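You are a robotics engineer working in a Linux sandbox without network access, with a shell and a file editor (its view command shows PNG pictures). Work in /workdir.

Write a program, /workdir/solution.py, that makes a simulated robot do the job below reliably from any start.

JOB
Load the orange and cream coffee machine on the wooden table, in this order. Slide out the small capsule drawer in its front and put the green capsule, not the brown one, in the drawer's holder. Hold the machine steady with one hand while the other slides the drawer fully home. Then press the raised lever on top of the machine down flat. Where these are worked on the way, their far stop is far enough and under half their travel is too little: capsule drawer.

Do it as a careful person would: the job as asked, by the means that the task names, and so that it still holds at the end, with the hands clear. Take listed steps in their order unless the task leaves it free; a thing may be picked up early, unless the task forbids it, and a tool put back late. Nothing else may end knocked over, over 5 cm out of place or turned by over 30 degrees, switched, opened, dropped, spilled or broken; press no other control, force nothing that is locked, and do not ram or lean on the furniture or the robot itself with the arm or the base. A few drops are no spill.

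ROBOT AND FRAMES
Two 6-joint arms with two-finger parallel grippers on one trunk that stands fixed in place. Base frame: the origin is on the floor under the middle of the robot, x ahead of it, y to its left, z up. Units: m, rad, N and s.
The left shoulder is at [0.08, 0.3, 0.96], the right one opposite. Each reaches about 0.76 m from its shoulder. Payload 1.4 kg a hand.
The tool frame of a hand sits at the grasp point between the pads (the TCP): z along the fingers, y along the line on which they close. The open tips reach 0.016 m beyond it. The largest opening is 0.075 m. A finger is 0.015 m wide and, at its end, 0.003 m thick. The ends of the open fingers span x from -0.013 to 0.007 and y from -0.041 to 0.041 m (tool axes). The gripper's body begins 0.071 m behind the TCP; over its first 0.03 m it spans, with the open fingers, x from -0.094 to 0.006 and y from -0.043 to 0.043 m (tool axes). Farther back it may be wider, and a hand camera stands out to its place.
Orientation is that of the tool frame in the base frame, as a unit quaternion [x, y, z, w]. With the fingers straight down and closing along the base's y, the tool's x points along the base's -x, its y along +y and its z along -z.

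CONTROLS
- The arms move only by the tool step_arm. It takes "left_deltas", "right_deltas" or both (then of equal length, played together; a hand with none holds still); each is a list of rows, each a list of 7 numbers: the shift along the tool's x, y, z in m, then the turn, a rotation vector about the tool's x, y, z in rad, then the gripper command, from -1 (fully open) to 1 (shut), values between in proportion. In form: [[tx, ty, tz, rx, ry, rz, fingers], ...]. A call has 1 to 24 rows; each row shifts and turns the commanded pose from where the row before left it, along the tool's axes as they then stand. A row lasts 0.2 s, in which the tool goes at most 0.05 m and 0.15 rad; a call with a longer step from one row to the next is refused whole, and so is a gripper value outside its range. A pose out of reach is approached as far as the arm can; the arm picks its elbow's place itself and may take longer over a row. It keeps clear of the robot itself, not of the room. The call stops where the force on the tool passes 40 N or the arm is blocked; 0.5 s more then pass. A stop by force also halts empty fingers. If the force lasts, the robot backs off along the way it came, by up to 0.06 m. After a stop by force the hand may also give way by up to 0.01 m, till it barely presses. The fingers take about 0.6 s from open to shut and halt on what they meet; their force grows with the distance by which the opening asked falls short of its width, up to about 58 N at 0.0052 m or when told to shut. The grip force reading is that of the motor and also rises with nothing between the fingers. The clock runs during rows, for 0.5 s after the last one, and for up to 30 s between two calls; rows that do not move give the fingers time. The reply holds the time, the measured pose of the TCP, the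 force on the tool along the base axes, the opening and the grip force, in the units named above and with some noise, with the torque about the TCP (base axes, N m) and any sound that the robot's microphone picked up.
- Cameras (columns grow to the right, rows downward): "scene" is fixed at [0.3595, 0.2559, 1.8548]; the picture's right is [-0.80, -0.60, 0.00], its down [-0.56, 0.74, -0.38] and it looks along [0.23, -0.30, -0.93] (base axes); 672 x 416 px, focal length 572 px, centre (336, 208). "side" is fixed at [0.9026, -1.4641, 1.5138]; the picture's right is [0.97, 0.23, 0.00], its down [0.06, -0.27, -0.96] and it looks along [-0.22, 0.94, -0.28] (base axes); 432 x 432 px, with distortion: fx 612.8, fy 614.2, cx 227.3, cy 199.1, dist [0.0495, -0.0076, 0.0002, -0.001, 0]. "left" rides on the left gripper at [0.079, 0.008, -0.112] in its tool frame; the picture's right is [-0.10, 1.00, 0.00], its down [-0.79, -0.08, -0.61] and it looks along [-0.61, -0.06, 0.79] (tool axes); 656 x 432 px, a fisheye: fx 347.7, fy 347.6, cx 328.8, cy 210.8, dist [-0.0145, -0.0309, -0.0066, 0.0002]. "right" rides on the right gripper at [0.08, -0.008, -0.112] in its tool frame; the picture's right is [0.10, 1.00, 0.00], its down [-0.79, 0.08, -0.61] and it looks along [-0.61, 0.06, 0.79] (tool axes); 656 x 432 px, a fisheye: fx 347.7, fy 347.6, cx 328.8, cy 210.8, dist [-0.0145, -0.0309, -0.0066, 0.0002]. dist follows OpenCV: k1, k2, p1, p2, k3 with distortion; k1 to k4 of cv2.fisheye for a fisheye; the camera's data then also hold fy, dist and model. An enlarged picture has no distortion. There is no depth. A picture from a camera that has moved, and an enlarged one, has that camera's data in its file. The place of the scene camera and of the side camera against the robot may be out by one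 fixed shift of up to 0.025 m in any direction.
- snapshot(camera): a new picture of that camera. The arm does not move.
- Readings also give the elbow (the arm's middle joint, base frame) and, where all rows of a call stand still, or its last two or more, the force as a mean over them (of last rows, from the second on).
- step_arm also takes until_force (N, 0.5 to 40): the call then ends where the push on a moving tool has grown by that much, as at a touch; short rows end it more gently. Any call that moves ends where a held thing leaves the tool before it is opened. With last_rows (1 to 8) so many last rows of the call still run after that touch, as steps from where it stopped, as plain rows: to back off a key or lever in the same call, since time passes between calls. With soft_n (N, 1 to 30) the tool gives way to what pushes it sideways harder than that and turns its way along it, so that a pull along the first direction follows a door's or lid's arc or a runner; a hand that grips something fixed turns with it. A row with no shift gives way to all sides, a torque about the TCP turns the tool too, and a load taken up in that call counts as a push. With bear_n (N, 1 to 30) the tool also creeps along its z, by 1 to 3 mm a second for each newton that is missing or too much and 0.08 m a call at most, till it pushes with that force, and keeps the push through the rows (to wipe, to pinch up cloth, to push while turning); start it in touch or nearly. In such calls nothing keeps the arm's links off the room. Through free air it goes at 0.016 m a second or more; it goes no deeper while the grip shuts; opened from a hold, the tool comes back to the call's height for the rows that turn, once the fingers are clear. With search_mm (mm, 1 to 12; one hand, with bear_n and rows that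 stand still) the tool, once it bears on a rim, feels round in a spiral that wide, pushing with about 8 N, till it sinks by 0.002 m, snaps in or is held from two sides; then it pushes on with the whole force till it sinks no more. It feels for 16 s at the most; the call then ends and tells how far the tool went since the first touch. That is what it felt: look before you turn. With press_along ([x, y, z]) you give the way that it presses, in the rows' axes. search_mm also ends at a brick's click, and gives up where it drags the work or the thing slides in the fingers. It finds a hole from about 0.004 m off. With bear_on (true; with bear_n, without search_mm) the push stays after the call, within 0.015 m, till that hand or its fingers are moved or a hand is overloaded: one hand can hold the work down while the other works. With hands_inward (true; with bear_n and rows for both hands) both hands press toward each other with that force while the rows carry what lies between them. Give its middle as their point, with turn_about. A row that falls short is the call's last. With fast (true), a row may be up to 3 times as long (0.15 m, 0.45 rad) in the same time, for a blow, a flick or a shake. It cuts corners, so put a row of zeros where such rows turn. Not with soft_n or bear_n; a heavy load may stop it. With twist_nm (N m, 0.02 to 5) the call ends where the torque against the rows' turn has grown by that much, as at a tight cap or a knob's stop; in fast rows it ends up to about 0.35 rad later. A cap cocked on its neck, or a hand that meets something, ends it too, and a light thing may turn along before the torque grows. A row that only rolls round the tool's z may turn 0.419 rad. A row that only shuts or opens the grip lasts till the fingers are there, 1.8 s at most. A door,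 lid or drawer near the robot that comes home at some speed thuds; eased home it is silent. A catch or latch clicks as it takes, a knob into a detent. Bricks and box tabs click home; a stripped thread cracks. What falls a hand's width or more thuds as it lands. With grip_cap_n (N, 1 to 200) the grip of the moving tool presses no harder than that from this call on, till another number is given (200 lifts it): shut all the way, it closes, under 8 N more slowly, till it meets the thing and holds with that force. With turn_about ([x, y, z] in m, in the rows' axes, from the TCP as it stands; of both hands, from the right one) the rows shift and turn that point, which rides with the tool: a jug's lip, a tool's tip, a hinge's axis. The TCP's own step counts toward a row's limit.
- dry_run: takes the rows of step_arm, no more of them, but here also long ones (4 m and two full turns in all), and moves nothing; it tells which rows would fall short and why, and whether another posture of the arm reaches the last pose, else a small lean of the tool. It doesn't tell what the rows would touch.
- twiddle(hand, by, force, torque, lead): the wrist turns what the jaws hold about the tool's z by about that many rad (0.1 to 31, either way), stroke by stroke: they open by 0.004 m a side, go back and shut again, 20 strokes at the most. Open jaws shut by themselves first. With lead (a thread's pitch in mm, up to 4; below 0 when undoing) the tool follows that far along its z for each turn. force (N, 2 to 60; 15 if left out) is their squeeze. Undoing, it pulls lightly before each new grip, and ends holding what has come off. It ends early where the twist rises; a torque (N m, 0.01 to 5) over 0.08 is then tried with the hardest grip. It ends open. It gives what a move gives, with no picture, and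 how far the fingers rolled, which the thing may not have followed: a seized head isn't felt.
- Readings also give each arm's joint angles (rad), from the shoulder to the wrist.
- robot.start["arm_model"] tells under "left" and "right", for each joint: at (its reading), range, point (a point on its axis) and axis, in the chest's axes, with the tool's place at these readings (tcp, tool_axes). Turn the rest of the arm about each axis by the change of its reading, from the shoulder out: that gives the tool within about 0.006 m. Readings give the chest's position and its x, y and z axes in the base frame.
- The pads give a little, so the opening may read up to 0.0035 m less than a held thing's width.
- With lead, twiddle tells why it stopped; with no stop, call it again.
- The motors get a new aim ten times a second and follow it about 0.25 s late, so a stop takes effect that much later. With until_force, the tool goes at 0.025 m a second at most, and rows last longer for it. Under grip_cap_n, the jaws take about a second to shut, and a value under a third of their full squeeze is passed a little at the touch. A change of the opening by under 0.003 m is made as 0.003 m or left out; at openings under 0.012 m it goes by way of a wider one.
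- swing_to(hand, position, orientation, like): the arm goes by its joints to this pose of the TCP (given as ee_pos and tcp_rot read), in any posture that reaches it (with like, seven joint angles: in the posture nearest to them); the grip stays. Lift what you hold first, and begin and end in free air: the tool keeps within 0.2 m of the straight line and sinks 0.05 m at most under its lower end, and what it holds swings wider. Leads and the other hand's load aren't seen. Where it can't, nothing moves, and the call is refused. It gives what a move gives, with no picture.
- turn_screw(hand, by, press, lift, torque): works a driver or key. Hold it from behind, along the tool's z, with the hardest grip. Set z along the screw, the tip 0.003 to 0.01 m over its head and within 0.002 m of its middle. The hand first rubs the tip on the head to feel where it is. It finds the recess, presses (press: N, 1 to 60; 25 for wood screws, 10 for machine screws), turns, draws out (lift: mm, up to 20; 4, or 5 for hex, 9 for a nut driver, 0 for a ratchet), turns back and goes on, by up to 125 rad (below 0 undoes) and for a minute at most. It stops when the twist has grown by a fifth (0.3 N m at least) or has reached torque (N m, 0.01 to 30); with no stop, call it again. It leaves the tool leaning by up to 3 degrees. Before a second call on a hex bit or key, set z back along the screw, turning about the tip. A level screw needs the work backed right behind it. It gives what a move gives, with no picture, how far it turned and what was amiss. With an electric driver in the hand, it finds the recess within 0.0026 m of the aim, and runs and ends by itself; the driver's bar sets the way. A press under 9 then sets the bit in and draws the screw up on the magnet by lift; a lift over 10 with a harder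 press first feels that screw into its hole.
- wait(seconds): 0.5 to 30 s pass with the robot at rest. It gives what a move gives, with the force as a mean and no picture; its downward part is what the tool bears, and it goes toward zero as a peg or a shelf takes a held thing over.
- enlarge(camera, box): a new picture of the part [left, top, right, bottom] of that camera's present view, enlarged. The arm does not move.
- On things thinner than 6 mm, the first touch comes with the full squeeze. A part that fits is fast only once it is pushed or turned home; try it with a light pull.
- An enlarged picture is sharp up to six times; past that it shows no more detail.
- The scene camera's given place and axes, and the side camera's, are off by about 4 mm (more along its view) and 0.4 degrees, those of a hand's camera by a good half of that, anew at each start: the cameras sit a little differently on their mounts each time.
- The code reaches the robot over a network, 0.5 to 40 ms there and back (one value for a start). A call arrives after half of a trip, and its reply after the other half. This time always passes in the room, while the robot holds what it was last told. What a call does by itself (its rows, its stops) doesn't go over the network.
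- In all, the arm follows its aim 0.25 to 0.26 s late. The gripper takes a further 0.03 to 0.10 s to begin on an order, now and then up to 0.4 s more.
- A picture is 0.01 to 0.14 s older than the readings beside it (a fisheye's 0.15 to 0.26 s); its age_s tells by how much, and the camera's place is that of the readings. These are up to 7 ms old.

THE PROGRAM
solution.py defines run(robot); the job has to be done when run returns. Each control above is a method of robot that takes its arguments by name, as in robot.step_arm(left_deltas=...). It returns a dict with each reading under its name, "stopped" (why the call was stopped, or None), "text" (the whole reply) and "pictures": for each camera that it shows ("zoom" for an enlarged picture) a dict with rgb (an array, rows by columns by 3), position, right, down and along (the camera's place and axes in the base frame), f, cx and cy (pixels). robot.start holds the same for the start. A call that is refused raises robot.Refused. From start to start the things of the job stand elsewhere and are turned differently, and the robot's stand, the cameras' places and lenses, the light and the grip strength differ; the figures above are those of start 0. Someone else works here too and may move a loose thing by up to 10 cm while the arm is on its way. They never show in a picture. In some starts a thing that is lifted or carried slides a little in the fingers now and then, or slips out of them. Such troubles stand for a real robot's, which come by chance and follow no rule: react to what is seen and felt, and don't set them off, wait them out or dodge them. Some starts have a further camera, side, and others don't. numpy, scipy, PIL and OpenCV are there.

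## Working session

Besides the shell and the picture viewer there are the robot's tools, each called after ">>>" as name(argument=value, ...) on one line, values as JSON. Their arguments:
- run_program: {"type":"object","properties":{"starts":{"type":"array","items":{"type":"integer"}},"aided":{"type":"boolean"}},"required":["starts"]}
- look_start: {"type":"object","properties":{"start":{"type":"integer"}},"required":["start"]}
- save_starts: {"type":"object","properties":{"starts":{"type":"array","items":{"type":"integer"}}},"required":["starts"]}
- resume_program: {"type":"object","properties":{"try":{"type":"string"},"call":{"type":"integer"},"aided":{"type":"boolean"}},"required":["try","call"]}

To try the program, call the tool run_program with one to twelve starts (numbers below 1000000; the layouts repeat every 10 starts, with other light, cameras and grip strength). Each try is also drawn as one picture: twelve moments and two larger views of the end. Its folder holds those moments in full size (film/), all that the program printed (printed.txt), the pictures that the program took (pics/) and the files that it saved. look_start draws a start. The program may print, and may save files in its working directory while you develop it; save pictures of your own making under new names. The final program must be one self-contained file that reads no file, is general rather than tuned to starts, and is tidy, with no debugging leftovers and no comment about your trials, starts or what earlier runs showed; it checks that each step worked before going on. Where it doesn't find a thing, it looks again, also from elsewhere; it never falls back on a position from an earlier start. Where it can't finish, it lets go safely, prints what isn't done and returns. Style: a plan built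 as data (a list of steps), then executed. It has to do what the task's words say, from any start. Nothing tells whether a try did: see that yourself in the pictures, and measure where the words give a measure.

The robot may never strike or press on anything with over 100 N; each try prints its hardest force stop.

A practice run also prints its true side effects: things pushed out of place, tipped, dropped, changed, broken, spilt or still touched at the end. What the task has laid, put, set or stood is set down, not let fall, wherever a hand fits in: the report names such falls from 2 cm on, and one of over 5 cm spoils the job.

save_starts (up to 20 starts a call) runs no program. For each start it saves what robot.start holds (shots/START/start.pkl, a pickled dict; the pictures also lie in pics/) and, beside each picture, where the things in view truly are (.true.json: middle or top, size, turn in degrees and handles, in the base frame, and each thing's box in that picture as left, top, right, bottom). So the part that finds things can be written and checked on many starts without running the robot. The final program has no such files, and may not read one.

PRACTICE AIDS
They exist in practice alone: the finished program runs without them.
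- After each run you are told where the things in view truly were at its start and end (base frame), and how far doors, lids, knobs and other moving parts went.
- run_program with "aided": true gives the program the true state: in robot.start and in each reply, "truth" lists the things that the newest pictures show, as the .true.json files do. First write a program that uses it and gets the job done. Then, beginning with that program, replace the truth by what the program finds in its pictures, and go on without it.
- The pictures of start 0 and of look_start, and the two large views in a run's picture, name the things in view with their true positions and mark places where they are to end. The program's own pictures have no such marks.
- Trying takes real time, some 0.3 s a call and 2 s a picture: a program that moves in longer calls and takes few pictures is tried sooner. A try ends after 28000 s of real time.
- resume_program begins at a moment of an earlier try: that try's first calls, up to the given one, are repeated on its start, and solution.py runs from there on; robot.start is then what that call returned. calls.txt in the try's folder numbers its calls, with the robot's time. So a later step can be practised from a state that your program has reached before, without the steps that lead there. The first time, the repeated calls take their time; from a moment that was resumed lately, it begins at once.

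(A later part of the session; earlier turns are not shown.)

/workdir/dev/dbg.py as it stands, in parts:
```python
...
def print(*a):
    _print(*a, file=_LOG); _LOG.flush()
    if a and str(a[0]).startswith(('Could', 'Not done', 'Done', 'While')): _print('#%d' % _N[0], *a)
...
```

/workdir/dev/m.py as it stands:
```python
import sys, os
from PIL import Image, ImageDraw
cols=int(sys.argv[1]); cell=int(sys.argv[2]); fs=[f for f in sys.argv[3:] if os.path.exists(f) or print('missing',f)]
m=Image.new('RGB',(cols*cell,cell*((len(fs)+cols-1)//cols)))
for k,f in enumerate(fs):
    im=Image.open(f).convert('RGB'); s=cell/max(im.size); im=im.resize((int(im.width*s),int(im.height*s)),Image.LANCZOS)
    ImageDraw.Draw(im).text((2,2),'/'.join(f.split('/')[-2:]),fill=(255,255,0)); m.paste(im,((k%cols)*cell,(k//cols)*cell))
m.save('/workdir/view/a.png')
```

View /workdir/runs/053_start3010/film.png

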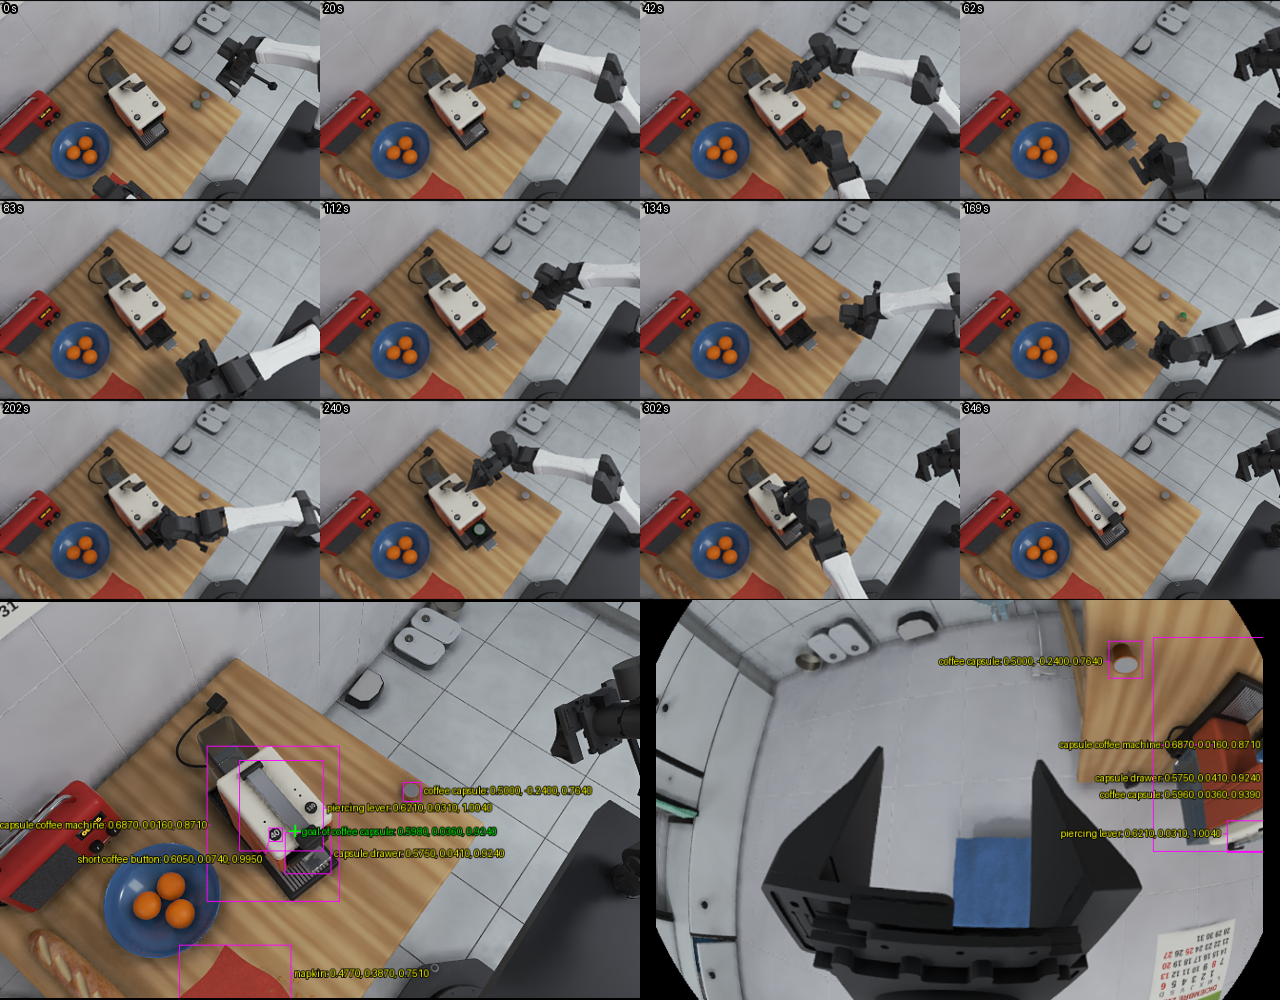

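```bash
cd /workdir && sed -n 45,130p runs/053_start3010/calls.txt | cut -c1-170; P=runs/053_start3010/pics; python3 dev/m.py 6 240 $P/049_zoom.png $P/050_zoom.png $P/053_zoom.png $P/057_zoom.png $P/061_zoom.png $P/065_zoom.png $P/068_zoom.png $P/070_zoom.png $P/072_zoom.png $P/083_zoom.png $P/093_zoom.png $P/094_zoom.png $P/097_zoom.png $P/101_zoom.png $P/103_zoom.png $P/105_zoom.png $P/108_zoom.png $P/119_zoom.png; grep -n "no room" -B45 -A25 solution.py | sed -n 1,140p
```

```text
45 67.8 s step_arm
46 67.8 s enlarge
47 77.4 s step_arm
48 81.7 s step_arm
49 81.8 s enlarge
50 83.4 s step_arm
51 87.0 s step_arm
52 87.1 s enlarge
53 92.9 s step_arm
54 92.9 s enlarge
55 94.8 s step_arm
56 94.8 s enlarge
57 96.6 s step_arm
58 96.6 s enlarge
59 99.5 s step_arm
60 100.5 s step_arm
61 101.4 s step_arm
62 102.3 s step_arm
63 103.3 s step_arm
64 105.4 s step_arm
65 106.3 s step_arm
66 108.7 s step_arm
67 108.8 s enlarge
68 111.7 s step_arm
69 113.5 s step_arm
70 114.8 s step_arm
71 116.1 s step_arm
72 118.0 s step_arm
73 119.4 s step_arm
74 121.8 s step_arm
75 121.8 s enlarge
76 121.9 s enlarge
77 127.2 s step_arm
78 127.2 s enlarge
79 129.8 s step_arm
80 134.0 s step_arm
81 134.0 s enlarge
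82 135.9 s step_arm
83 135.9 s enlarge
84 137.8 s step_arm
85 137.9 s enlarge
86 142.8 s step_arm
87 142.8 s enlarge
88 147.3 s step_arm
89 148.6 s step_arm
90 149.8 s step_arm
91 150.7 s step_arm
92 152.0 s step_arm
93 153.2 s step_arm
94 154.3 s step_arm
95 158.7 s step_arm
96 158.8 s enlarge
97 159.0 s enlarge
98 159.9 s enlarge
99 160.3 s enlarge
100 160.6 s enlarge
101 160.7 s enlarge
102 165.9 s step_arm
103 165.9 s enlarge
104 169.5 s step_arm
105 173.1 s step_arm
106 173.1 s enlarge
107 175.0 s step_arm
108 175.1 s enlarge
109 177.0 s step_arm
110 177.1 s enlarge
111 180.2 s step_arm
112 182.5 s step_arm
113 183.5 s step_arm
114 185.9 s step_arm
115 185.9 s enlarge
116 186.9 s enlarge
117 191.5 s step_arm
118 191.5 s enlarge
119 192.3 s enlarge
120 195.7 s step_arm
121 196.8 s step_arm
122 196.8 s enlarge
123 197.6 s enlarge
124 199.2 s step_arm
125 200.1 s step_arm
126 201.1 s step_arm
127 202.0 s step_arm
128 203.1 s step_arm
129 204.1 s step_arm
130 205.8 s step_arm
1321-        self.handling = Handling(world, self.planner, [self.worker, self.helper], free_places)
1322-        self.handling.tried = tried
1323-        world.capsule = next((found for found in self.sightings(things) if found is not None), None)
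1324-        require(world.capsule is not None, "the green capsule is not to be seen")
1325-        world.clutter = [place for place in things if norm((place - world.capsule[:3, 3])[:2]) > 0.03]
1326-
1327-    def check_found(self):
1328-        """A capsule that has fallen into the holder and stands well there may stay."""
1329-        self.loaded = self.handling.in_drawer(self.world.capsule) and self.stands_in_holder()
1330-
1331-    def capsule_is_in(self):
1332-        return self.loaded
1333-
1334-    def capsule_is_free(self):
1335-        return not self.handling.under_drawer(self.world.capsule) or self.handling.choose(self.world.capsule)
1336-
1337-    def free_capsule(self):
1338-        """Push the drawer out of the way, move the capsule from under it, and pull the drawer out again."""
1339-        for action in (self.hold_machine, self.shut_drawer, self.release_machine,
1340-                       self.find_capsule, self.lift_capsule, self.set_down,
1341-                       self.hold_machine, self.open_drawer, self.release_machine, self.find_capsule):
1342-            action()
1343-
1344-    def approach(self, grasp):
1345-        """Close in on the capsule, looking as the hand goes; tells whether it lies still and suits the grasp."""
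1346-        world, arm = self.world, grasp.arm
1347-        for distance in (0.08, 0.05, 0.03, 0.03, 0.03):
1348-            expected = world.capsule
1349-            self.planner.travel(arm, backed(self.handling.pinch(expected, grasp), distance))
1350-            if self.handling.in_drawer(expected):
1351-                world.look_at_machine(arm.side)
1352-            else:
1353-                world.capsule = world.look_for_capsule(arm.side, expected[:3, 3], distance + 0.02)
1354-                require(world.capsule is not None, "the capsule is not seen where it was")
1355-            shift, turn = norm((world.capsule - expected)[:3, [3, 2]], axis=0)
1356-            if shift > 0.025 or turn > 0.4 or self.handling.rate(world.capsule, grasp) <= 0:
1357-                break
1358-            if distance == 0.03 and shift < 0.008:
1359-                return True
1360-        return False
1361-
1362-    def lift_capsule(self):
1363-        world, arm = self.world, None
1364-        for _ in range(5):
1365-            grasp = self.handling.choose(world.capsule)
1366:            require(grasp, "there is no room to take the capsule")
1367-            self.handling.tried.append(grasp)
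1368-            if grasp.arm is not arm:
1369-                arm = grasp.arm
1370-                self.planner.go_home(arm.other)
1371-                self.survey(arm)
1372-                arm.open(GRASP_OPENING)
1373-            if self.approach(grasp):
1374-                arm.settle(self.handling.pinch(world.capsule, grasp), shift=0.01)
1375-                arm.shut(CAPSULE_GRIP)
1376-                self.check_opening(arm)
1377-                self.handling.tried.clear()
1378-                self.carrier, self.in_hand, self.taken_at = arm, self.handling.held(world.capsule, grasp), arm.tool
1379-                arm.move(*self.planner.lifting(arm, arm.tool), shift=0.012)
1380-                return self.check_in_hand()
1381-        raise Trouble("the capsule does not stay in its place")
1382-
1383-    def set_down(self):
1384-        """Set the held capsule on the table where it is easy to take, or else back where it was."""
1385-        arm = self.carrier
1386-        setting, tool = self.handling.setting_down(arm, self.in_hand), raised(self.taken_at, 0.002)
1387-        if setting and self.planner.way_to(arm, self.planner.lifting(arm, setting[1])[1]):
1388-            tool = setting[1]
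1389-        above, away = self.planner.lifting(arm, tool)
1390-        self.planner.travel(arm, away)
1391-        arm.move(above, shift=0.012)
```

View /workdir/view/a.png

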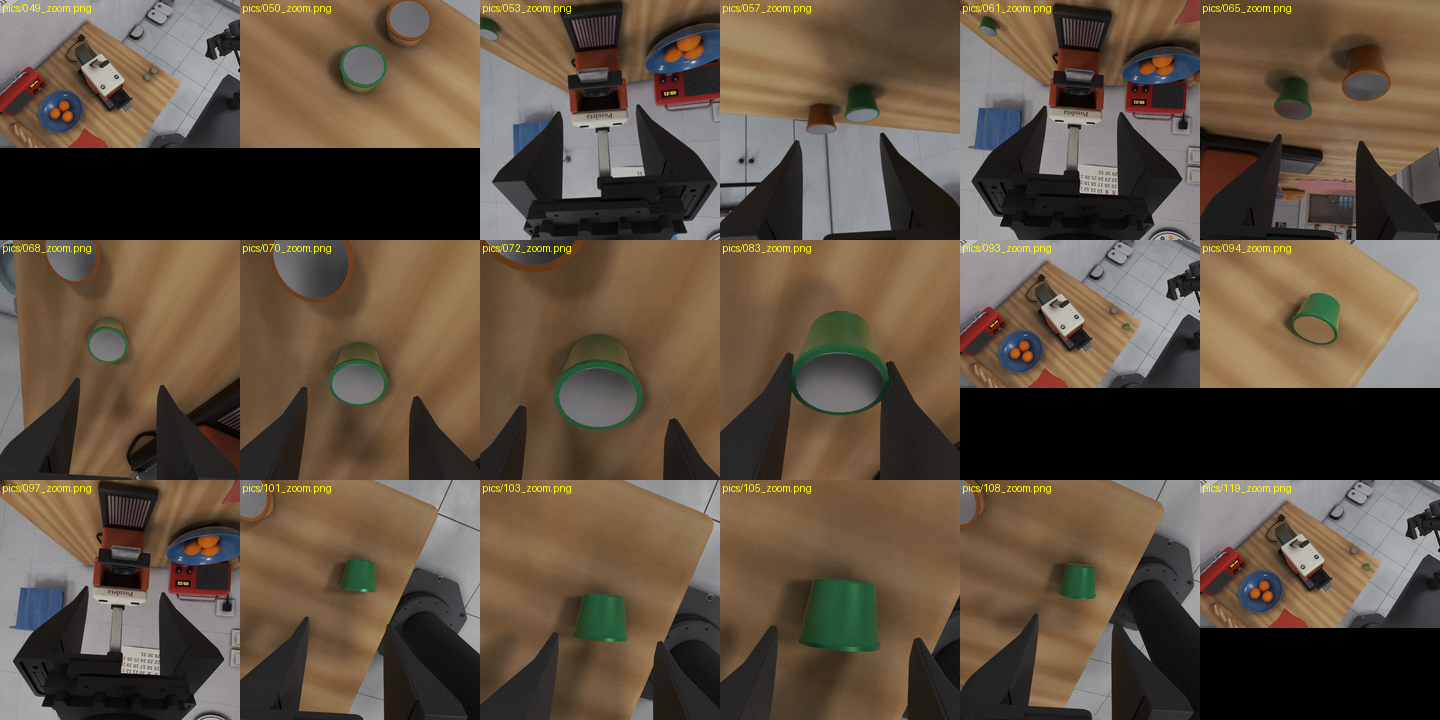

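```bash
cd /workdir && P=runs/053_start3010/pics; python3 dev/m.py 6 240 $P/119_zoom.png $P/120_zoom.png $P/121_zoom.png $P/122_zoom.png $P/123_zoom.png $P/124_zoom.png $P/126_zoom.png $P/130_zoom.png $P/132_zoom.png $P/134_zoom.png $P/140_zoom.png $P/141_zoom.png $P/144_zoom.png $P/145_zoom.png $P/148_zoom.png $P/149_zoom.png $P/163_zoom.png $P/164_zoom.png; ls runs/053_start3010/film; for d in runs/052_* runs/053_*; do echo "$d calls=$(wc -l < $d/calls.txt) last=$(tail -1 $d/calls.txt) pics=$(ls $d/pics/*zoom.png | wc -l) | $(tr '\n' ' ' < $d/printed.txt)"; done; sed -n 1383,1580p solution.py
```

```text
00_0s.png
01_20s.png
02_42s.png
03_62s.png
04_83s.png
05_112s.png
06_134s.png
07_169s.png
08_202s.png
09_240s.png
10_302s.png
11_346s.png
runs/052_start1040 calls=160 last=160 256.2 s step_arm pics=37 | Done: the capsule is in, the drawer is home and the lever is flat. 
runs/053_start3010 calls=214 last=214 346.3 s step_arm pics=58 | Could not pick up the green capsule: there is no room to take the capsule. Done: the capsule is in, the drawer is home and the lever is flat. 
runs/053_start3121 calls=150 last=150 238.5 s step_arm pics=37 | Done: the capsule is in, the drawer is home and the lever is flat. 
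runs/053_start3232 calls=150 last=150 237.1 s step_arm pics=37 | Done: the capsule is in, the drawer is home and the lever is flat. 
runs/053_start3343 calls=159 last=159 264.6 s step_arm pics=37 | Done: the capsule is in, the drawer is home and the lever is flat. 
runs/053_start3454 calls=156 last=156 242.1 s step_arm pics=37 | Done: the capsule is in, the drawer is home and the lever is flat. 
runs/053_start3565 calls=154 last=154 237.7 s step_arm pics=37 | Done: the capsule is in, the drawer is home and the lever is flat. 
runs/053_start3676 calls=145 last=145 232.5 s step_arm pics=37 | Done: the capsule is in, the drawer is home and the lever is flat. 
runs/053_start3787 calls=157 last=157 244.0 s step_arm pics=39 | Done: the capsule is in, the drawer is home and the lever is flat. 
runs/053_start3898 calls=156 last=156 240.2 s step_arm pics=37 | Done: the capsule is in, the drawer is home and the lever is flat. 
runs/053_start3909 calls=151 last=151 240.8 s step_arm pics=37 | Done: the capsule is in, the drawer is home and the lever is flat. 
runs/053_start4020 calls=154 last=154 242.8 s step_arm pics=37 | Done: the capsule is in, the drawer is home and the lever is flat. 
runs/053_start4138 calls=151 last=151 245.1 s step_arm pics=37 | Done: the capsule is in, the drawer is home and the lever is flat. 
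    def set_down(self):
        """Set the held capsule on the table where it is easy to take, or else back where it was."""
        arm = self.carrier
        setting, tool = self.handling.setting_down(arm, self.in_hand), raised(self.taken_at, 0.002)
        if setting and self.planner.way_to(arm, self.planner.lifting(arm, setting[1])[1]):
            tool = setting[1]
        above, away = self.planner.lifting(arm, tool)
        self.planner.travel(arm, away)
        arm.move(above, shift=0.012)
        arm.move(tool, shift=0.006)
        arm.open(GRASP_OPENING)
        self.carrier = None
        arm.move(backed(arm.tool, 0.08), shift=0.015)
        arm.open()

    def take_capsule(self):
        """Pick the capsule up, after righting it or moving it on the table where that is needed."""
        for _ in range(5):
            self.lift_capsule()
            if self.handling.seating(self.carrier, self.in_hand)[0] > 0.2:
                return
            self.set_down()
            self.find_capsule()
        raise Trouble("the capsule can't be taken in a way that suits the holder")

    def check_opening(self, arm):
        require(0.024 < arm.opening < 0.043, f"the capsule is not in the fingers ({arm.opening:.3f} m open)")

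    def check_in_hand(self):
        """Make sure that the capsule is in the fingers, and see how it sits there now."""
        arm, world = self.carrier, self.world
        self.check_opening(arm)
        view = world.view(arm.side, apply(arm.tool, self.in_hand[:3, 3]), 0.045, fingers=False)
        guesses = [arm.tool @ pose(PINCH, (0, turn, 0)) @ pose(-PINCH) @ self.in_hand for turn in (0, -0.4, 0.4)]
        found = world.best_capsule(view, [(guess, [0.005] * 3 + [0.15] * 3) for guess in guesses])
        require(found is not None, "the capsule is not seen in the fingers")
        self.in_hand = inv(arm.tool) @ found

    def seating_pose(self):
        rating, tool = self.handling.seating(self.carrier, self.in_hand)
        require(rating > 0, "the holder can't be reached with the capsule as it sits in the fingers")
        return tool

    def set_capsule(self):
        arm = self.carrier
        self.planner.travel(arm, raised(self.seating_pose(), 0.06))
        for height in (0.024, 0.019):
            self.check_in_hand()
            self.world.look_at_machine(arm.side)
            tool = self.seating_pose()
            arm.settle(raised(tool, height), shift=0.008)
        arm.move(raised(tool, 0.009), shift=0.005)
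        arm.move(raised(tool, 0.003), shift=0.005)
        arm.open(GRASP_OPENING)
        self.carrier = None
        arm.move(raised(arm.tool, 0.04), shift=0.012)
        arm.open()

    def stands_in_holder(self):
        self.planner.go_home(self.helper)
        self.survey(self.worker)
        seat = self.handling.seat()
        view = self.world.view(self.worker.side, seat[:3, 3], 0.05)
        found, overlap = self.world.fit_capsule(view, seat, (0.003, 0.003, 0.006, 0.2, 0.2, 0.001))
        return overlap > 0.45 and abs(found[2, 3] - seat[2, 3]) < 0.005 and found[2, 2] > np.cos(rad(15))

    def check_seated(self):
        require(self.stands_in_holder(), "the capsule does not stand in the holder")

    # The lever

    def held_angle(self):
        x, _, z = apply(inv(self.world.frame()) @ self.worker.tool, PINCH) - PIVOT
        return np.arctan2(z, x) - np.arctan2(KNOB_SPOT[2], KNOB_SPOT[0])

    def look_at_lever(self):
        """A steep lever shows its angle from above, a low one from the front."""
        self.overview(ANGLES)
        self.survey(self.worker, LOW_ANGLES if self.world.value[ANGLE] < rad(28) else None)

    def grip_knob(self):
        world, arm = self.world, self.worker
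        self.look_at_lever()
        for distance in (0.07, 0.035):
            self.planner.travel(arm, backed(self.at_knob(world.value[ANGLE]), distance))
            world.look_at_knob(arm.side)
        arm.settle(self.at_knob(world.value[ANGLE]))
        arm.shut(KNOB_GRIP)
        require(0.038 < arm.opening < 0.05, f"the fingers have not got the lever's knob (opening {arm.opening:.3f} m)")

    def press_lever(self):
        """Work the pinched knob down in short strokes, each just hard enough to gain a few degrees.

        Under one long push the soft arm would slam the lever down as soon as it gives.
        """
        self.share_work(lambda arm: self.planner.reach(arm, [self.at_knob(RAISED), self.at_knob(0)]))
        world, arm = self.world, self.worker
        self.grip_knob()
        force, angle, clicks, stalls = 4.0, self.held_angle(), world.clicks, 0
        while force < MOST_LEVER_FORCE and arm.opening > 0.035 and stalls < (1 if world.clicks > clicks else 6):
            forward = min(force * np.sin(angle), 2 + 0.25 * force)   # more would tip the machine
            push = world.frame()[:3, :3] @ (forward, 0, -np.sqrt(force ** 2 - forward ** 2))
            arm.press(self.at_knob(angle), push, lasting=4.0, shift=0.04)
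            gain, angle = np.degrees(angle - self.held_angle()), self.held_angle()
            force = max(2.0, force + np.clip(0.6 * (2.2 - gain), -5, 1.3))
            stalls += angle < rad(6) and gain < 1
        world.value[ANGLE] = max(angle, 0.0)
        arm.relax()
        arm.open()
        arm.move(backed(arm.tool, 0.05))

    def check_lever_flat(self):
        self.look_at_lever()
        angle = np.degrees(self.world.value[ANGLE])
        require(angle < 3, f"the lever stands at {angle:.0f} degrees")

    # Letting go

    def clear_hands(self):
        for arm in self.world.arms.values():
            self.planner.go_home(arm)

    def check_clear(self):
        for arm in self.world.arms.values():
            require(self.planner.clearance(arm, arm.joints, arm.opening) > ROOM, f"the {arm.side} hand is not clear")

    def free_hand(self, arm):
        """Take the pressure off a hand, open it and draw it back."""
        arm.relax()
        if arm is self.helper and self.holding:
            self.release_machine()
        elif arm.grip > -1:
            arm.open()
            arm.move(backed(arm.tool, 0.04))

    def put_back(self):
        """Set the capsule down if it is still between the fingers."""
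        self.carrier.shut(CAPSULE_GRIP)
        if self.carrier.opening > 0.024:
            self.set_down()

    def let_go(self):
        """Set down what is held and draw both hands back, as far as each of these moves succeeds."""
        moves = [self.put_back] if self.carrier else []
        if self.worker:
            moves += [lambda: self.free_hand(self.worker), lambda: self.free_hand(self.helper), self.clear_hands]
        for move in moves:
            try:
                move()
            except (Trouble, ValueError, cv2.error) as trouble:
                print(f"While letting go: {trouble}.")
        self.carrier, self.variety = None, 0.3


# ---------------------------------------------------------------- the plan

# A step is left out where `unless` holds. After trouble the hands let go, the machine is sought
# anew, and the job goes on from so many steps `back`.
Step = namedtuple("Step", "name act check back tries unless", defaults=[None])
PLAN = [
    Step("find the coffee machine", Job.find_machine, Job.check_reach, 0, 3),
    Step("steady the machine", Job.hold_machine, Job.check_held, 0, 4, Job.drawer_is_out),
    Step("slide the drawer out", Job.open_drawer, Job.check_drawer_pulled, 1, 3, Job.drawer_is_out),
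    Step("take the hands off", Job.release_machine, Job.check_drawer_out, 2, 3),
    Step("find the green capsule", Job.find_capsule, Job.check_found, 0, 3),
    Step("fetch the capsule from under the drawer", Job.free_capsule, Job.check_drawer_out, 4, 3, Job.capsule_is_free),
    Step("pick up the green capsule", Job.take_capsule, Job.check_in_hand, 5, 8, Job.capsule_is_in),
    Step("put the capsule in the holder", Job.set_capsule, Job.check_seated, 6, 6, Job.capsule_is_in),
    Step("hold the machine steady", Job.hold_machine, Job.check_held, 0, 4, Job.drawer_is_in),
    Step("slide the drawer home", Job.shut_drawer, Job.check_drawer_pushed, 1, 3, Job.drawer_is_in),
    Step("let go of the machine", Job.release_machine, Job.check_drawer_home, 2, 3),
    Step("press the lever flat", Job.press_lever, Job.check_lever_flat, 0, 4),
    Step("take the hands clear", Job.clear_hands, Job.check_clear, 0, 3),
]


def run(robot):
    job = Job(robot)
    failures = Counter()
    index, troubled = 0, False
    while index < len(PLAN):
        step = PLAN[index]
        try:
            if troubled and index > 0:
                job.find_machine()
            if not (step.unless and step.unless(job)):
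                step.act(job)
                step.check(job)
            index, troubled = index + 1, False
        except (Trouble, ValueError, cv2.error) as trouble:
            print(f"Could not {step.name}: {trouble}.")
            job.let_go()
            failures[step] += 1
            if failures[step] == step.tries:
                print("Not done:", "; ".join(left.name for left in PLAN[index:]))
                return
            index, troubled = index - step.back, True
    print("Done: the capsule is in, the drawer is home and the lever is flat.")
```

View /workdir/view/a.png

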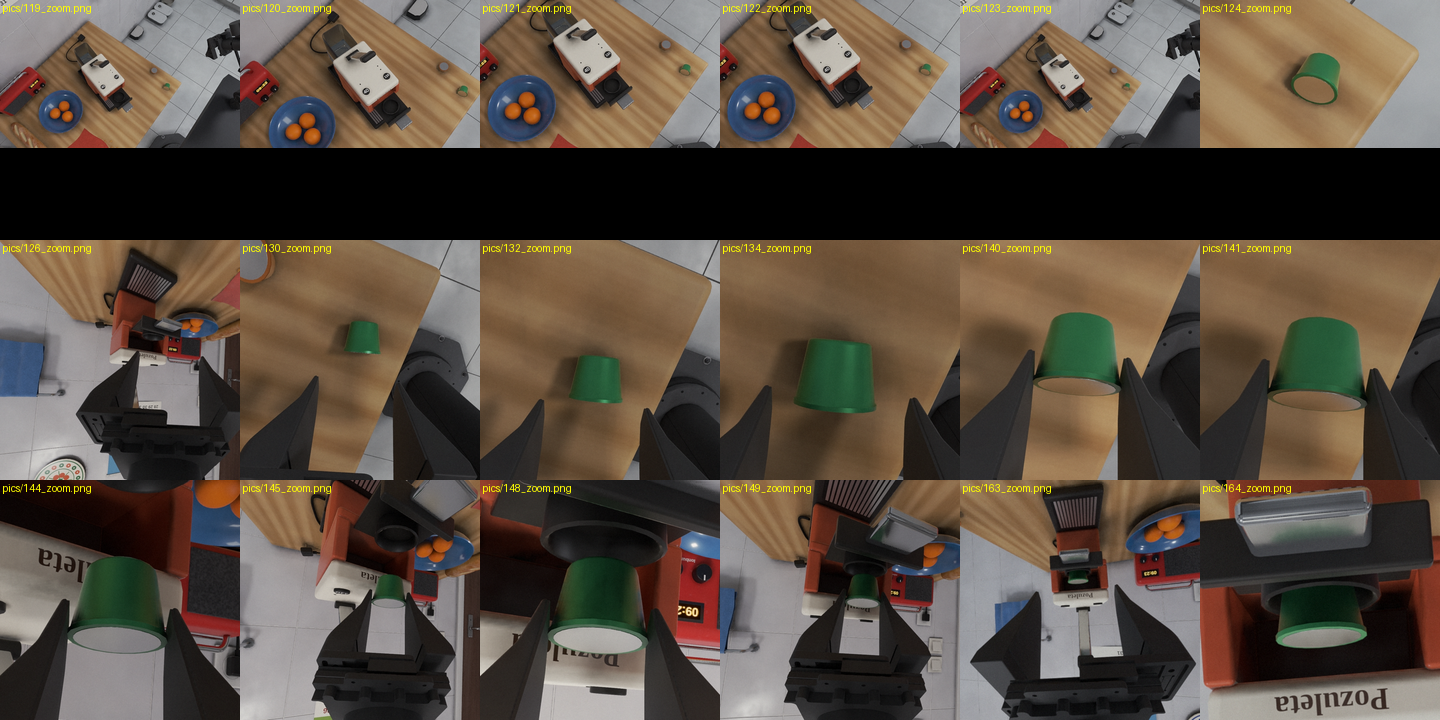

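```bash
cd /workdir && grep -n "^class Handling" solution.py; awk '/^class Handling/,/^class Job/' solution.py; grep -n "def free_places\|free_places" solution.py; sed -n 1295,1326p solution.py
```

```text
947:class Handling:
class Handling:
    """Plans how the capsule gets to the holder: directly, or by way of a place on the table."""

    def __init__(self, world, planner, arms, free_places):
        self.world, self.planner, self.arms = world, planner, arms
        self.places = self.handy(free_places)
        self.seatable, self.takeable = {}, {}
        self.tried = []

    def handy(self, places):
        """Some of these places, spread out, that are near a shoulder and away from the drawer."""
        tab, chosen = apply(self.world.frame(), TAB + (TRAVEL, 0, 0)), []

        def effort(place):
            reach = min(abs(norm((place - arm.pivots[1])[:2]) - 0.33) for arm in self.arms)
            return reach + max(0.0, 0.2 - norm((place - tab)[:2]))

        for place in sorted(places, key=effort):
            if all(norm(place - other) > 0.06 for other in chosen):
                chosen.append(place)
        return chosen[:8]

    def seat(self):
        """The capsule's pose in the holder of the open drawer."""
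        return self.world.frame() @ pose(HOLDER + (max(self.world.value[SLIDE], OUT), 0, HALF_HEIGHT))

    def in_drawer(self, capsule):
        return norm(capsule[:3, 3] - self.seat()[:3, 3]) < 0.06

    def under_drawer(self, capsule):
        x, y, z = apply(inv(self.seat()), capsule[:3, 3])
        return -0.02 < x < 0.09 and abs(y) < 0.07 and z < -0.1

    def pinch(self, capsule, grasp):
        """The tool pose of a grasp: at the rim if the capsule is upright, else near its middle."""
        axis = capsule[:3, 2]
        if axis[2] > 0.7:
            offset = 0.0125 * axis
        else:
            offset = 0.006 * abs(np.cos(grasp.heading)) * axis + 0.004 * UP if lies(capsule) else 0.008 * UP
            offset = offset + 0.006 * self.in_drawer(capsule) * UP
        return hand_pose(capsule[:3, 3] + offset, facing(capsule) + grasp.heading, grasp.tilt) @ pose(-PINCH)

    def held(self, capsule, grasp):
        """The capsule's pose in the tool's frame, once the fingers have turned it square to themselves."""
        if lies(capsule):
            grasp = grasp._replace(heading=np.round(grasp.heading / rad(90)) * rad(90))
        return inv(self.pinch(capsule, grasp)) @ capsule

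    def grasps(self, capsule):
        """All grasps with their demerits, those that strain the wrist least first."""
        options = []
        for arm in self.arms:
            bearing = arm.bearing(capsule[:3, 3])
            headings = [(bearing + turn, 0.0) for turn in GRASP_TURNS]
            if lies(capsule):
                headings = [(rad(square + askew), abs(askew) / 60) for square in (0, 90, 180, 270)
                            for askew in (0, -20, 20)]
            for (heading, demerit), tilt in itertools.product(headings, GRASP_TILTS):
                turn = abs(wrapped(facing(capsule) + heading - bearing))
                demerit += 0.15 * turn + 0.3 * max(0, abs(bearing) - 0.6) + 0.1 * self.arms.index(arm)
                demerit += 0.2 * sum(old.arm is arm and abs(wrapped(heading - old.heading)) < 0.4 for old in self.tried)
                if turn < rad(125):
                    options.append((demerit, Grasp(arm, heading, tilt)))
        return sorted(options, key=lambda option: option[0])

    def rate(self, capsule, grasp):
        """The rating of a grasp and the way to it; below 0 if something would hide the capsule from the hand."""
        tool = self.pinch(capsule, grasp)
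        sight = np.linspace(capsule[:3, 3], (backed(tool, 0.05) @ grasp.arm.mount)[:3, 3], 20)
        if any(norm(sight - place, axis=1).min() < 0.035 for place in self.world.clutter):
            return -1.0
        parts = BUT_DRAWER if self.in_drawer(capsule) else MACHINE
        return self.planner.rate(grasp.arm, [backed(tool, way) for way in (0, 0.04, 0.08)], GRASP_OPENING, parts)

    def seating(self, arm, in_hand, slants=SEATING_SLANTS):
        """(rating, tool pose) of the best way to stand the held capsule in the holder, at one of these slants."""
        lean, level = lean_of(in_hand), inv(in_hand)
        if abs(in_hand[1, 2]) > 0.5 or not rad(20) < lean < rad(98):
            return UNREACHABLE, None
        level = pose(turn=(np.pi / 2 - np.arctan2(level[1, 1], level[0, 1])) * UP) @ level
        level = pose(turn=(0, max(0.0, lean - rad(80)), 0)) @ level
        options = []
        for slant, swing in itertools.product(slants, rad(np.arange(-50, 51, 10))):
            tool = pose(self.seat()[:3, 3], (self.world.heading + swing) * UP) @ pose(turn=(0, -slant, 0)) @ level
            rating = self.planner.rate(arm, [tool, raised(tool, 0.06)], GRASP_OPENING, BUT_DRAWER)
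            options.append((rating - 0.2 * abs(swing) - 2 * slant, tool))
        return first_choice(options)

    def direct_grasps(self, capsule, least):
        """(merit, grasp) of the grasps, rated at least so well, with which the capsule can be seated."""
        for demerit, grasp in self.grasps(capsule):
            in_hand = self.held(capsule, grasp)
            key = (grasp.arm, round(lean_of(in_hand), 1), abs(in_hand[1, 2]) > 0.5)
            if key not in self.seatable:
                self.seatable[key] = self.seating(grasp.arm, in_hand, slants=[0.0])[0]
            if self.seatable[key] > 0.3 and (rating := self.rate(capsule, grasp)) > least:
                yield rating + self.seatable[key] - demerit - 0.5 * abs(key[1] - rad(45)), grasp

    def can_be_taken(self, index, angle, heading):
        """Whether a capsule at one of the places, its axis at this angle toward heading, has a direct grasp."""
        key = (index, angle, round(wrapped(heading) / rad(15)) if angle else 0)
        if key not in self.takeable:
            capsule = pose(self.places[index] + 0.016 * UP, key[2] * rad(15) * UP) @ pose(turn=(0, angle, 0))
            self.takeable[key] = any(merit > 0.9 for merit, _ in self.direct_grasps(capsule, 0.5))
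        return self.takeable[key]

    def setting_down(self, arm, in_hand):
        """(demerit, tool pose) that leaves the held capsule on the table, fit for a direct grasp; or None."""
        options = []
        for tilt, angle in itertools.product(GRASP_TILTS, (0.0, LYING)):
            axis = (hand_pose((0, 0, 0), 0.0, tilt) @ in_hand)[:3, 2]
            slant = abs(np.arctan2(norm(axis[:2]), axis[2]) - angle)
            if slant < rad(26):
                options.append((0.5 * angle + slant, tilt, angle))
        for (demerit, tilt, angle), turn, (index, place) in itertools.product(
                sorted(options)[:4], GRASP_TURNS, enumerate(self.places)):
            tool = hand_pose((0, 0, 0), arm.bearing(place) + turn, tilt)
            corners = apply(tool @ in_hand, np.vstack([part.corners for part in CAPSULE]))
            tool[:3, 3] = place + 0.002 * UP - (*corners.mean(0)[:2], corners[:, 2].min())
            if (self.can_be_taken(index, angle, facing(tool @ in_hand))
                    and self.planner.rate(arm, [tool, backed(tool, 0.06)], GRASP_OPENING) > 0.4):
                return demerit, tool
        return None

    def indirect_grasps(self, capsule, least):
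        """(merit, grasp) of the grasps with which the capsule can be righted or moved to a better place."""
        kinds = set()
        for demerit, grasp in self.grasps(capsule):
            in_hand = self.held(capsule, grasp)
            kind = (grasp.arm, *np.round(in_hand[:3, 2], 1))
            if kind not in kinds and (rating := self.rate(capsule, grasp)) > least:
                kinds.add(kind)
                if setting := self.setting_down(grasp.arm, in_hand):
                    yield rating - demerit - setting[0], grasp

    def choose(self, capsule):
        """The best grasp: a direct one if there is any, and a cramped one only if there is no other; or None."""
        if self.world.gap_to_clutter(capsule[None, :3, 3]) == 0:
            self.world.beside_bulk = None   # the capsule shows on top of what seemed bulky, so that is flat
        for least, kind in itertools.product((0.4, 0.0), (self.direct_grasps, self.indirect_grasps)):
            if options := list(kind(capsule, least)):
                return first_choice(options)[1]
        return None


# ---------------------------------------------------------------- the steps

KNOB_SPOT = np.array([0.166, 0.0, 0.003])   # in the lever's frame
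TAB_TILT = rad(52)
KNOB_TILTS = rad([50, 90])                  # of the hand on the flat and on the raised lever
HOLD_TILTS, HOLD_SWINGS = rad([45, 55, 65, 72, 78]), rad([40, 55, 70, 85])
CAPSULE_GRIP, HANDLE_GRIP, KNOB_GRIP = 12, 35, 52
HOLD_FORCE, MOST_LEVER_FORCE = 8.0, 30.0
SLIDES = (SLIDE, np.linspace(0, TRAVEL, 19))
ANGLES = (ANGLE, np.linspace(0, RAISED, 19))
LOW_ANGLES = (ANGLE, rad(np.linspace(0, 33, 23)))
SEARCH_PLACES = [(0.22, 0.0), (0.32, 0.15), (0.32, -0.15), (0.10, 0.17), (0.10, -0.17)]   # in the machine's frame


class Job:
950:    def __init__(self, world, planner, arms, free_places):
952:        self.places = self.handy(free_places)
1320:        things, free_places = world.scan_table()
1321:        self.handling = Handling(world, self.planner, [self.worker, self.helper], free_places)
        require(self.drawer_is_in() or (self.latched and slide < 0.01), f"the drawer stands out by {slide:.3f} m")
        self.world.value[SLIDE] = 0.0

    # The capsule

    def sightings(self, things):
        """Look for the capsule: from above at the small things and round the machine, then with the hands."""
        world = self.world
        points = [apply(world.frame(), (*place, HALF_HEIGHT)) for place in SEARCH_PLACES]
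        for point in [*(things[:4] - HALF_HEIGHT * UP), self.handling.seat()[:3, 3]]:
            yield world.look_for_capsule("scene", point, 0.05)
        for point in points:
            yield world.look_for_capsule("scene", point, 0.12)
        for point in points:
            views = [(arm, hand_pose(point, arm.bearing(point) + turn, rad(50)) @ pose((0, 0, -0.22), (0, rad(38), 0)))
                     for turn in GRASP_TURNS[:9] for arm in world.arms.values()]
            arm, view = max(views, key=lambda entry: self.planner.rate(entry[0], entry[1:]))
            self.planner.travel(arm, view)
            found = world.look_for_capsule(arm.side, point, 0.16)
            self.planner.go_home(arm)
            yield found

    def find_capsule(self):
        world, tried = self.world, self.handling.tried if self.handling else []
        self.clear_hands()
        things, free_places = world.scan_table()
        self.handling = Handling(world, self.planner, [self.worker, self.helper], free_places)
        self.handling.tried = tried
        world.capsule = next((found for found in self.sightings(things) if found is not None), None)
        require(world.capsule is not None, "the green capsule is not to be seen")
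        world.clutter = [place for place in things if norm((place - world.capsule[:3, 3])[:2]) > 0.03]
```

View /workdir/runs/053_start3010/film/05_112s.png

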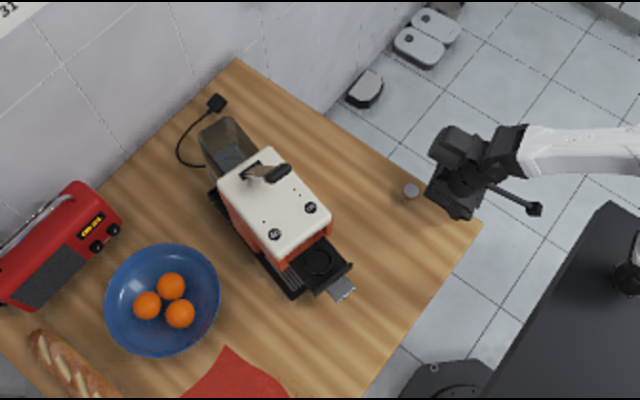

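```bash
cd /workdir && ls dev src; cat dev/mk.sh; for n in 072 083 094 101 105 108; do echo $n; cat runs/053_start3010/pics/${n}_zoom.json | tr -d '\n ' | cut -c1-420; echo; done
```

```text
dev:
G.json
always.py
an.py
base.py
blind.py
bundle.py
crop.py
dbg.py
drop.py
ed.py
exp.py
exp1.py
exp2.py
exp3.py
fit.py
front.py
front2.py
inhand.pkl
kin.py
look.py
m.py
mk.sh
mont.py
obl.py
off.py
ov.py
reach.py
replay.py
replay1040.py
replay833.py
res833.py
s833.pkl
s833_63.pkl
scan.pkl
set.py
sum.py
t1.py
t10.py
t11.py
t12.py
t13.py
t14.py
t15.py
t16.py
t17.py
t18.py
t19.py
t2.py
t20.py
t21.py
t3.py
t4.py
t5.py
t6.py
t7.py
t8.py
t9.py
under.py
under2.py

src:
a_shapes.py
b_vision.py
c_arm.py
d_world.py
e_planner.py
e_qhandling.py
f_job.py
g_plan.py
cd /workdir; cat src/[a-z]_*.py $@ > solution.py; python3 -c "exec(open('/workdir/solution.py').read().replace(\"open('log.txt', 'w')\",'None'))"
072
{"position":[0.4679,-0.231,0.906],"right":[-0.324,0.946,-0.0163],"down":[0.6289,0.2282,0.7432],"along":[0.7068,0.2305,-0.6688],"f":1031.8,"cx":321.6,"cy":608.8,"age_s":0.232}

083
{"position":[0.4616,-0.2337,0.9413],"right":[-0.3204,0.9472,-0.0165],"down":[0.6338,0.2272,0.7394],"along":[0.7041,0.2264,-0.673],"f":1011.3,"cx":325.6,"cy":455.7,"age_s":0.226}

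094
{"position":[0.3434,0.2644,1.8478],"right":[-0.7831,-0.6219,0.0],"down":[-0.5698,0.7175,-0.4007],"along":[0.2492,-0.3138,-0.9162],"f":3864.5,"cx":-579.2,"cy":-27.7,"age_s":0.092}

101
{"position":[0.4127,-0.2362,0.9878],"right":[-0.9444,-0.3273,0.0305],"down":[-0.2805,0.8506,0.4448],"along":[-0.1715,0.4116,-0.8951],"f":564.5,"cx":294.9,"cy":458.5,"age_s":0.239}

105
{"position":[0.4099,-0.2507,0.9271],"right":[-0.9424,-0.3285,0.0631],"down":[-0.2717,0.8617,0.4285],"along":[-0.1951,0.3866,-0.9014],"f":991.4,"cx":342.7,"cy":547.7,"age_s":0.242}

108
{"position":[0.4177,-0.2785,0.9639],"right":[-0.9438,-0.3289,0.0328],"down":[-0.2409,0.7524,0.6131],"along":[-0.2263,0.5708,-0.7893],"f":552.6,"cx":318.3,"cy":448.4,"age_s":0.224}
```

```bash
cd /workdir && cat > solution.py <<'EOF'
def run(robot):
    s = robot.start
    print({k: s[k] for k in ("time_s", "right_ee_pos", "right_tcp_rot", "right_width", "right_grip_force", "right_wrist_force") if k in s})
    print(s.get("text", "")[:900])
    r = robot.snapshot(camera="right")
    for t in r.get("truth", []):
        if "capsule" in str(t) and "machine" not in str(t) and "drawer" not in str(t):
            print(t)
EOF
grep -n "^GRASP_TILTS\|^LYING\|^GRASP_OPENING\|^PINCH" final_v6.py; awk '/def scan_table/,/^    def [a-z_]*\(self.*$/' final_v6.py | head -5; grep -n "def scan_table" -A48 final_v6.py
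```

```text
922:PINCH = np.array([-0.003, 0.0, 0.005])   # the middle of the pads, in the tool's frame
923:GRASP_OPENING = 0.058
924:GRASP_TILTS = rad([45, 35, 25, 12, 0, -12, -24, -35])
926:LYING = rad(78)                          # of a lying capsule's axis from upright
    def scan_table(self):
751:    def scan_table(self):
752-        """Map the table round the machine. Gives the small things on it, the greenest first, and free places."""
753-        view = self.view("scene")
754-        camera = inv(view.eye(self.value))
755-        view.hide([apply(camera @ self.frame(part.group), part.corners) for part in MACHINE])
756-        height = self.value[2] + 2 * HALF_HEIGHT
757-        redness, shown = self.from_above(view, RED, height)
758-        near = norm(GRID - apply(self.frame(), (0.10, 0, 0))[:2], axis=2)
759-        paler = np.median(redness[shown & (near < 0.2)]) - redness
760-        bare = (shown & (abs(paler) < 0.14)).astype(np.float32)
761-        self.beside_bulk = distance_from_bulk(bare * (near < 0.55), shown)
762-
763-        ring = (np.abs(np.hypot(*np.mgrid[-8:9, -8:9]) - 7) < 1).astype(np.float32)
764-        wood, seen = [cv2.filter2D(mask, -1, ring) for mask in (bare, shown.astype(np.float32))]
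765-        thing = cv2.GaussianBlur((shown & (paler > 0.14)).astype(np.float32), (0, 0), 2.0)
766-        score = thing * wood / np.maximum(seen, 0.8 * ring.sum())
767-        peaks = (score > 0.5) & (score == maximum_filter(score, 9)) & (near < 0.45)
768-        greenness = maximum_filter(self.from_above(view, GREEN, height)[0], 11)
769-        things = GRID[peaks][np.argsort(-(score + 2 * greenness)[peaks])][:8]
770-        free = GRID[::8, ::8][(cv2.blur(bare, (23, 23)) > 0.97)[::8, ::8]]
771-        return np.insert(things, 2, height, axis=1), np.insert(free, 2, self.value[2], axis=1)
772-
773-    def gap_to_clutter(self, points):
774-        """How near these points come to the other things on the table."""
775-        gaps = [1.0]
776-        for top in self.clutter:
777-            beside, above = norm((points - top)[:, :2], axis=1) - RIM, points[:, 2] - top[2]
778-            gaps.append(np.hypot(np.maximum(beside, 0), np.maximum(above, 0)).min())
779-        if self.beside_bulk is not None:
780-            column, row = ((points[:, :2] - GRID[0, 0]) / CELL).T
781-            beside = map_coordinates(self.beside_bulk, [row, column], order=0, mode="nearest")
782-            gaps.append(np.hypot(beside, np.maximum(points[:, 2] - self.value[2] - BULK_HEIGHT, 0)).min())
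783-        return min(gaps)
784-
785-    def fit_capsule(self, view, guess, doubts):
786-        """The capsule's pose near a guess, and how well it explains the picture (0 to 1)."""
787-        camera = inv(view.eye(self.value))
788-        frames = [camera @ frame for frame in machine_frames(self.value)]
789-        parts = CAPSULE + [part for part in MACHINE if part.group != LEVER]
790-        size = min(view.focal * RIM / norm((camera @ guess)[:3, 3]), 140)
791-        reaches = [reach for reach in (32, 23) if reach < 0.4 * size] + list(REACHES)
792-        result = fit(view, parts, [LOOSE], lambda change: frames + [camera @ nudged(guess, change)],
793-                     np.zeros(6), np.diag(np.square(doubts)), max(32, int(size)), reaches=reaches)
794-        found = nudged(guess, result.value)
795-        window = view.project(apply(camera @ found, block(*[(-0.022, 0.022)] * 3)))
796-        low, high = np.clip([window.min(0), window.max(0)], 0, view.size - 1)
797-        pixels = np.stack(np.meshgrid(*np.linspace(low, high, 70).T), -1).reshape(-1, 2)
798-        pixels = pixels[view.free[view.index(pixels)]]
799-        drawing = Drawing(view, parts, frames + [camera @ found])
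```

>>> resume_program(try="053_start3010", call=69, aided=true)

```text
start 3010: the program ran to its end; ended at 113 s after 1 calls; force stops 0; side effects: capsule green is still touched; picture: runs/054_start3010/film.png
truly, at the start (base frame, m): capsule drawer middle [0.576, 0.042, 0.924], slid to 0.0 (shut 0.0, open 0.072); coffee capsule middle [0.506, -0.181, 0.764], turned -28.0 degrees; capsule holder top [0.599, 0.037, 0.924], turned -103.0 degrees; capsule coffee machine middle [0.687, 0.017, 0.871], turned -103.0 degrees; piercing lever middle [0.66, 0.023, 1.079], turned to 54.3 degrees (shut 0.0, open 55.0); crumb of crust middle [0.428, 0.244, 0.753], turned -46.0 degrees; crumb of crust middle [0.405, 0.228, 0.751], turned 22.0 degrees; crumb of crust middle [0.45, 0.224, 0.752], turned -113.0 degrees; crumb of crust middle [0.475, 0.24, 0.752], turned 180.0 degrees; coffee capsule middle [0.5, -0.24, 0.764], turned -180.0 degrees; napkin middle [0.477, 0.387, 0.751], its own corners [[0.62, 0.525, 0.751], [0.36, 0.532, 0.753], [0.345, 0.266, 0.751], [0.605, 0.259, 0.752]], 100% lying open; short coffee button middle [0.606, 0.075, 0.995], slid to -0.0 (shut 0.0, open 0.002); mandarin middle [0.708, 0.27, 0.779], turned 180.0 degrees; fruit bowl middle [0.75, 0.27, 0.779], turned -180.0 degrees; long coffee button middle [0.588, -0.001, 0.995], slid to -0.0 (shut 0.0, open 0.002); mandarin middle [0.763, 0.242, 0.778], turned 180.0 degrees
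truly, at the end (base frame, m): capsule drawer middle [0.507, 0.057, 0.924], slid to 0.0698 (shut 0.0, open 0.072); coffee capsule middle [0.389, -0.228, 0.787], turned -29.0 degrees; capsule holder top [0.531, 0.052, 0.924], turned -103.0 degrees; capsule coffee machine middle [0.687, 0.016, 0.871], turned -103.0 degrees; piercing lever middle [0.66, 0.022, 1.079], turned to 54.4 degrees (shut 0.0, open 55.0); coffee capsule middle [0.5, -0.24, 0.764], turned -180.0 degrees; napkin middle [0.477, 0.387, 0.751], its own corners [[0.62, 0.525, 0.751], [0.36, 0.532, 0.753], [0.345, 0.266, 0.751], [0.605, 0.259, 0.752]], 100% lying open; crumb of crust middle [0.428, 0.244, 0.753], turned -46.0 degrees; crumb of crust middle [0.405, 0.228, 0.751], turned 22.0 degrees; crumb of crust middle [0.45, 0.224, 0.752], turned -113.0 degrees; crumb of crust middle [0.475, 0.24, 0.752], turned 180.0 degrees; long coffee button middle [0.588, -0.001, 0.995], slid to -0.0 (shut 0.0, open 0.002); short coffee button middle [0.605, 0.075, 0.995], slid to -0.0 (shut 0.0, open 0.002)
truly, parts that move: capsule drawer slides from 0 (shut) to 72 (open) mm: 0 at the start, 0 to 69.8 on the way, 69.8 at the end; piercing lever turns from 0 (shut) to 55 (open) degrees: 54.3 at the start, 54.3 to 54.4 on the way, 54.4 at the end; short coffee button slides from 0 (shut) to 2 (open) mm: -0 at the start, -0 to -0 on the way, -0 at the end; long coffee button slides from 0 (shut) to 2 (open) mm: -0 at the start, -0 to -0 on the way, -0 at the end
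{'time_s': 113.5, 'right_ee_pos': [0.39, -0.229, 0.8025], 'right_tcp_rot': [-0.111, 0.991, 0.006, 0.079], 'right_width': 0.0381, 'right_grip_force': 7.2, 'right_wrist_force': [-0.1, -0.6, 1.0]}
time_s: 113.5
left_ee_pos: [0.316, 0.3766, 1.0102]
left_tcp_rot: [-0.166, 0.922, 0.057, 0.346]
left_wrist_force: [-0.1, -0.1, -1.5]
left_torque: [0.04, -0.02, -0.04]
left_width: 0.058
left_grip_force: 0.0
left_joint angles: [-0.276, -0.504, 0.0, 2.199, 0.731, 1.613, 0.065]
left_elbow: [-0.043, 0.2709, 1.1911]
right_ee_pos: [0.39, -0.229, 0.8025]
right_tcp_rot: [-0.111, 0.991, 0.006, 0.079]
right_wrist_force: [-0.1, -0.6, 1.0]
right_torque: [-0.04, 0.04, 0.02]
right_width: 0.0381
right_grip_force: 7.2
right_joint angles: [0.215, 0.468, 0.0, 1.974, 0.541, 1.574, -0.009]
right_elbow: [0.1959, -0.2699, 1.196]
right joints allow a turn about the tool's z of: [2.094, -2.094]
chest position: [0.0001, 0.0002, 0.9601]
chest axes: [[1.0, 0.0, 0.0], [0.0, 1.0, 0.0], [0.0, 0.0, 1.0]]
{'name': 'coffee capsule', 'centre': [0.389, -0.228, 0.787], 'size': [0.039, 0.039, 0.029], 'yaw': -29.0, 'tilt': 1, 'foot_top_z': [0.772, 0.802]}
{'name': 'capsule holder', 'top': [0.531, 0.052, 0.924], 'size': [0.043, 0.043], 'yaw': -103.0}
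{'name': 'coffee capsule', 'centre': [0.5, -0.24, 0.764], 'size': [0.039, 0.039, 0.029], 'yaw': -180.0, 'tilt': 0, 'foot_top_z': [0.75, 0.779]}
```

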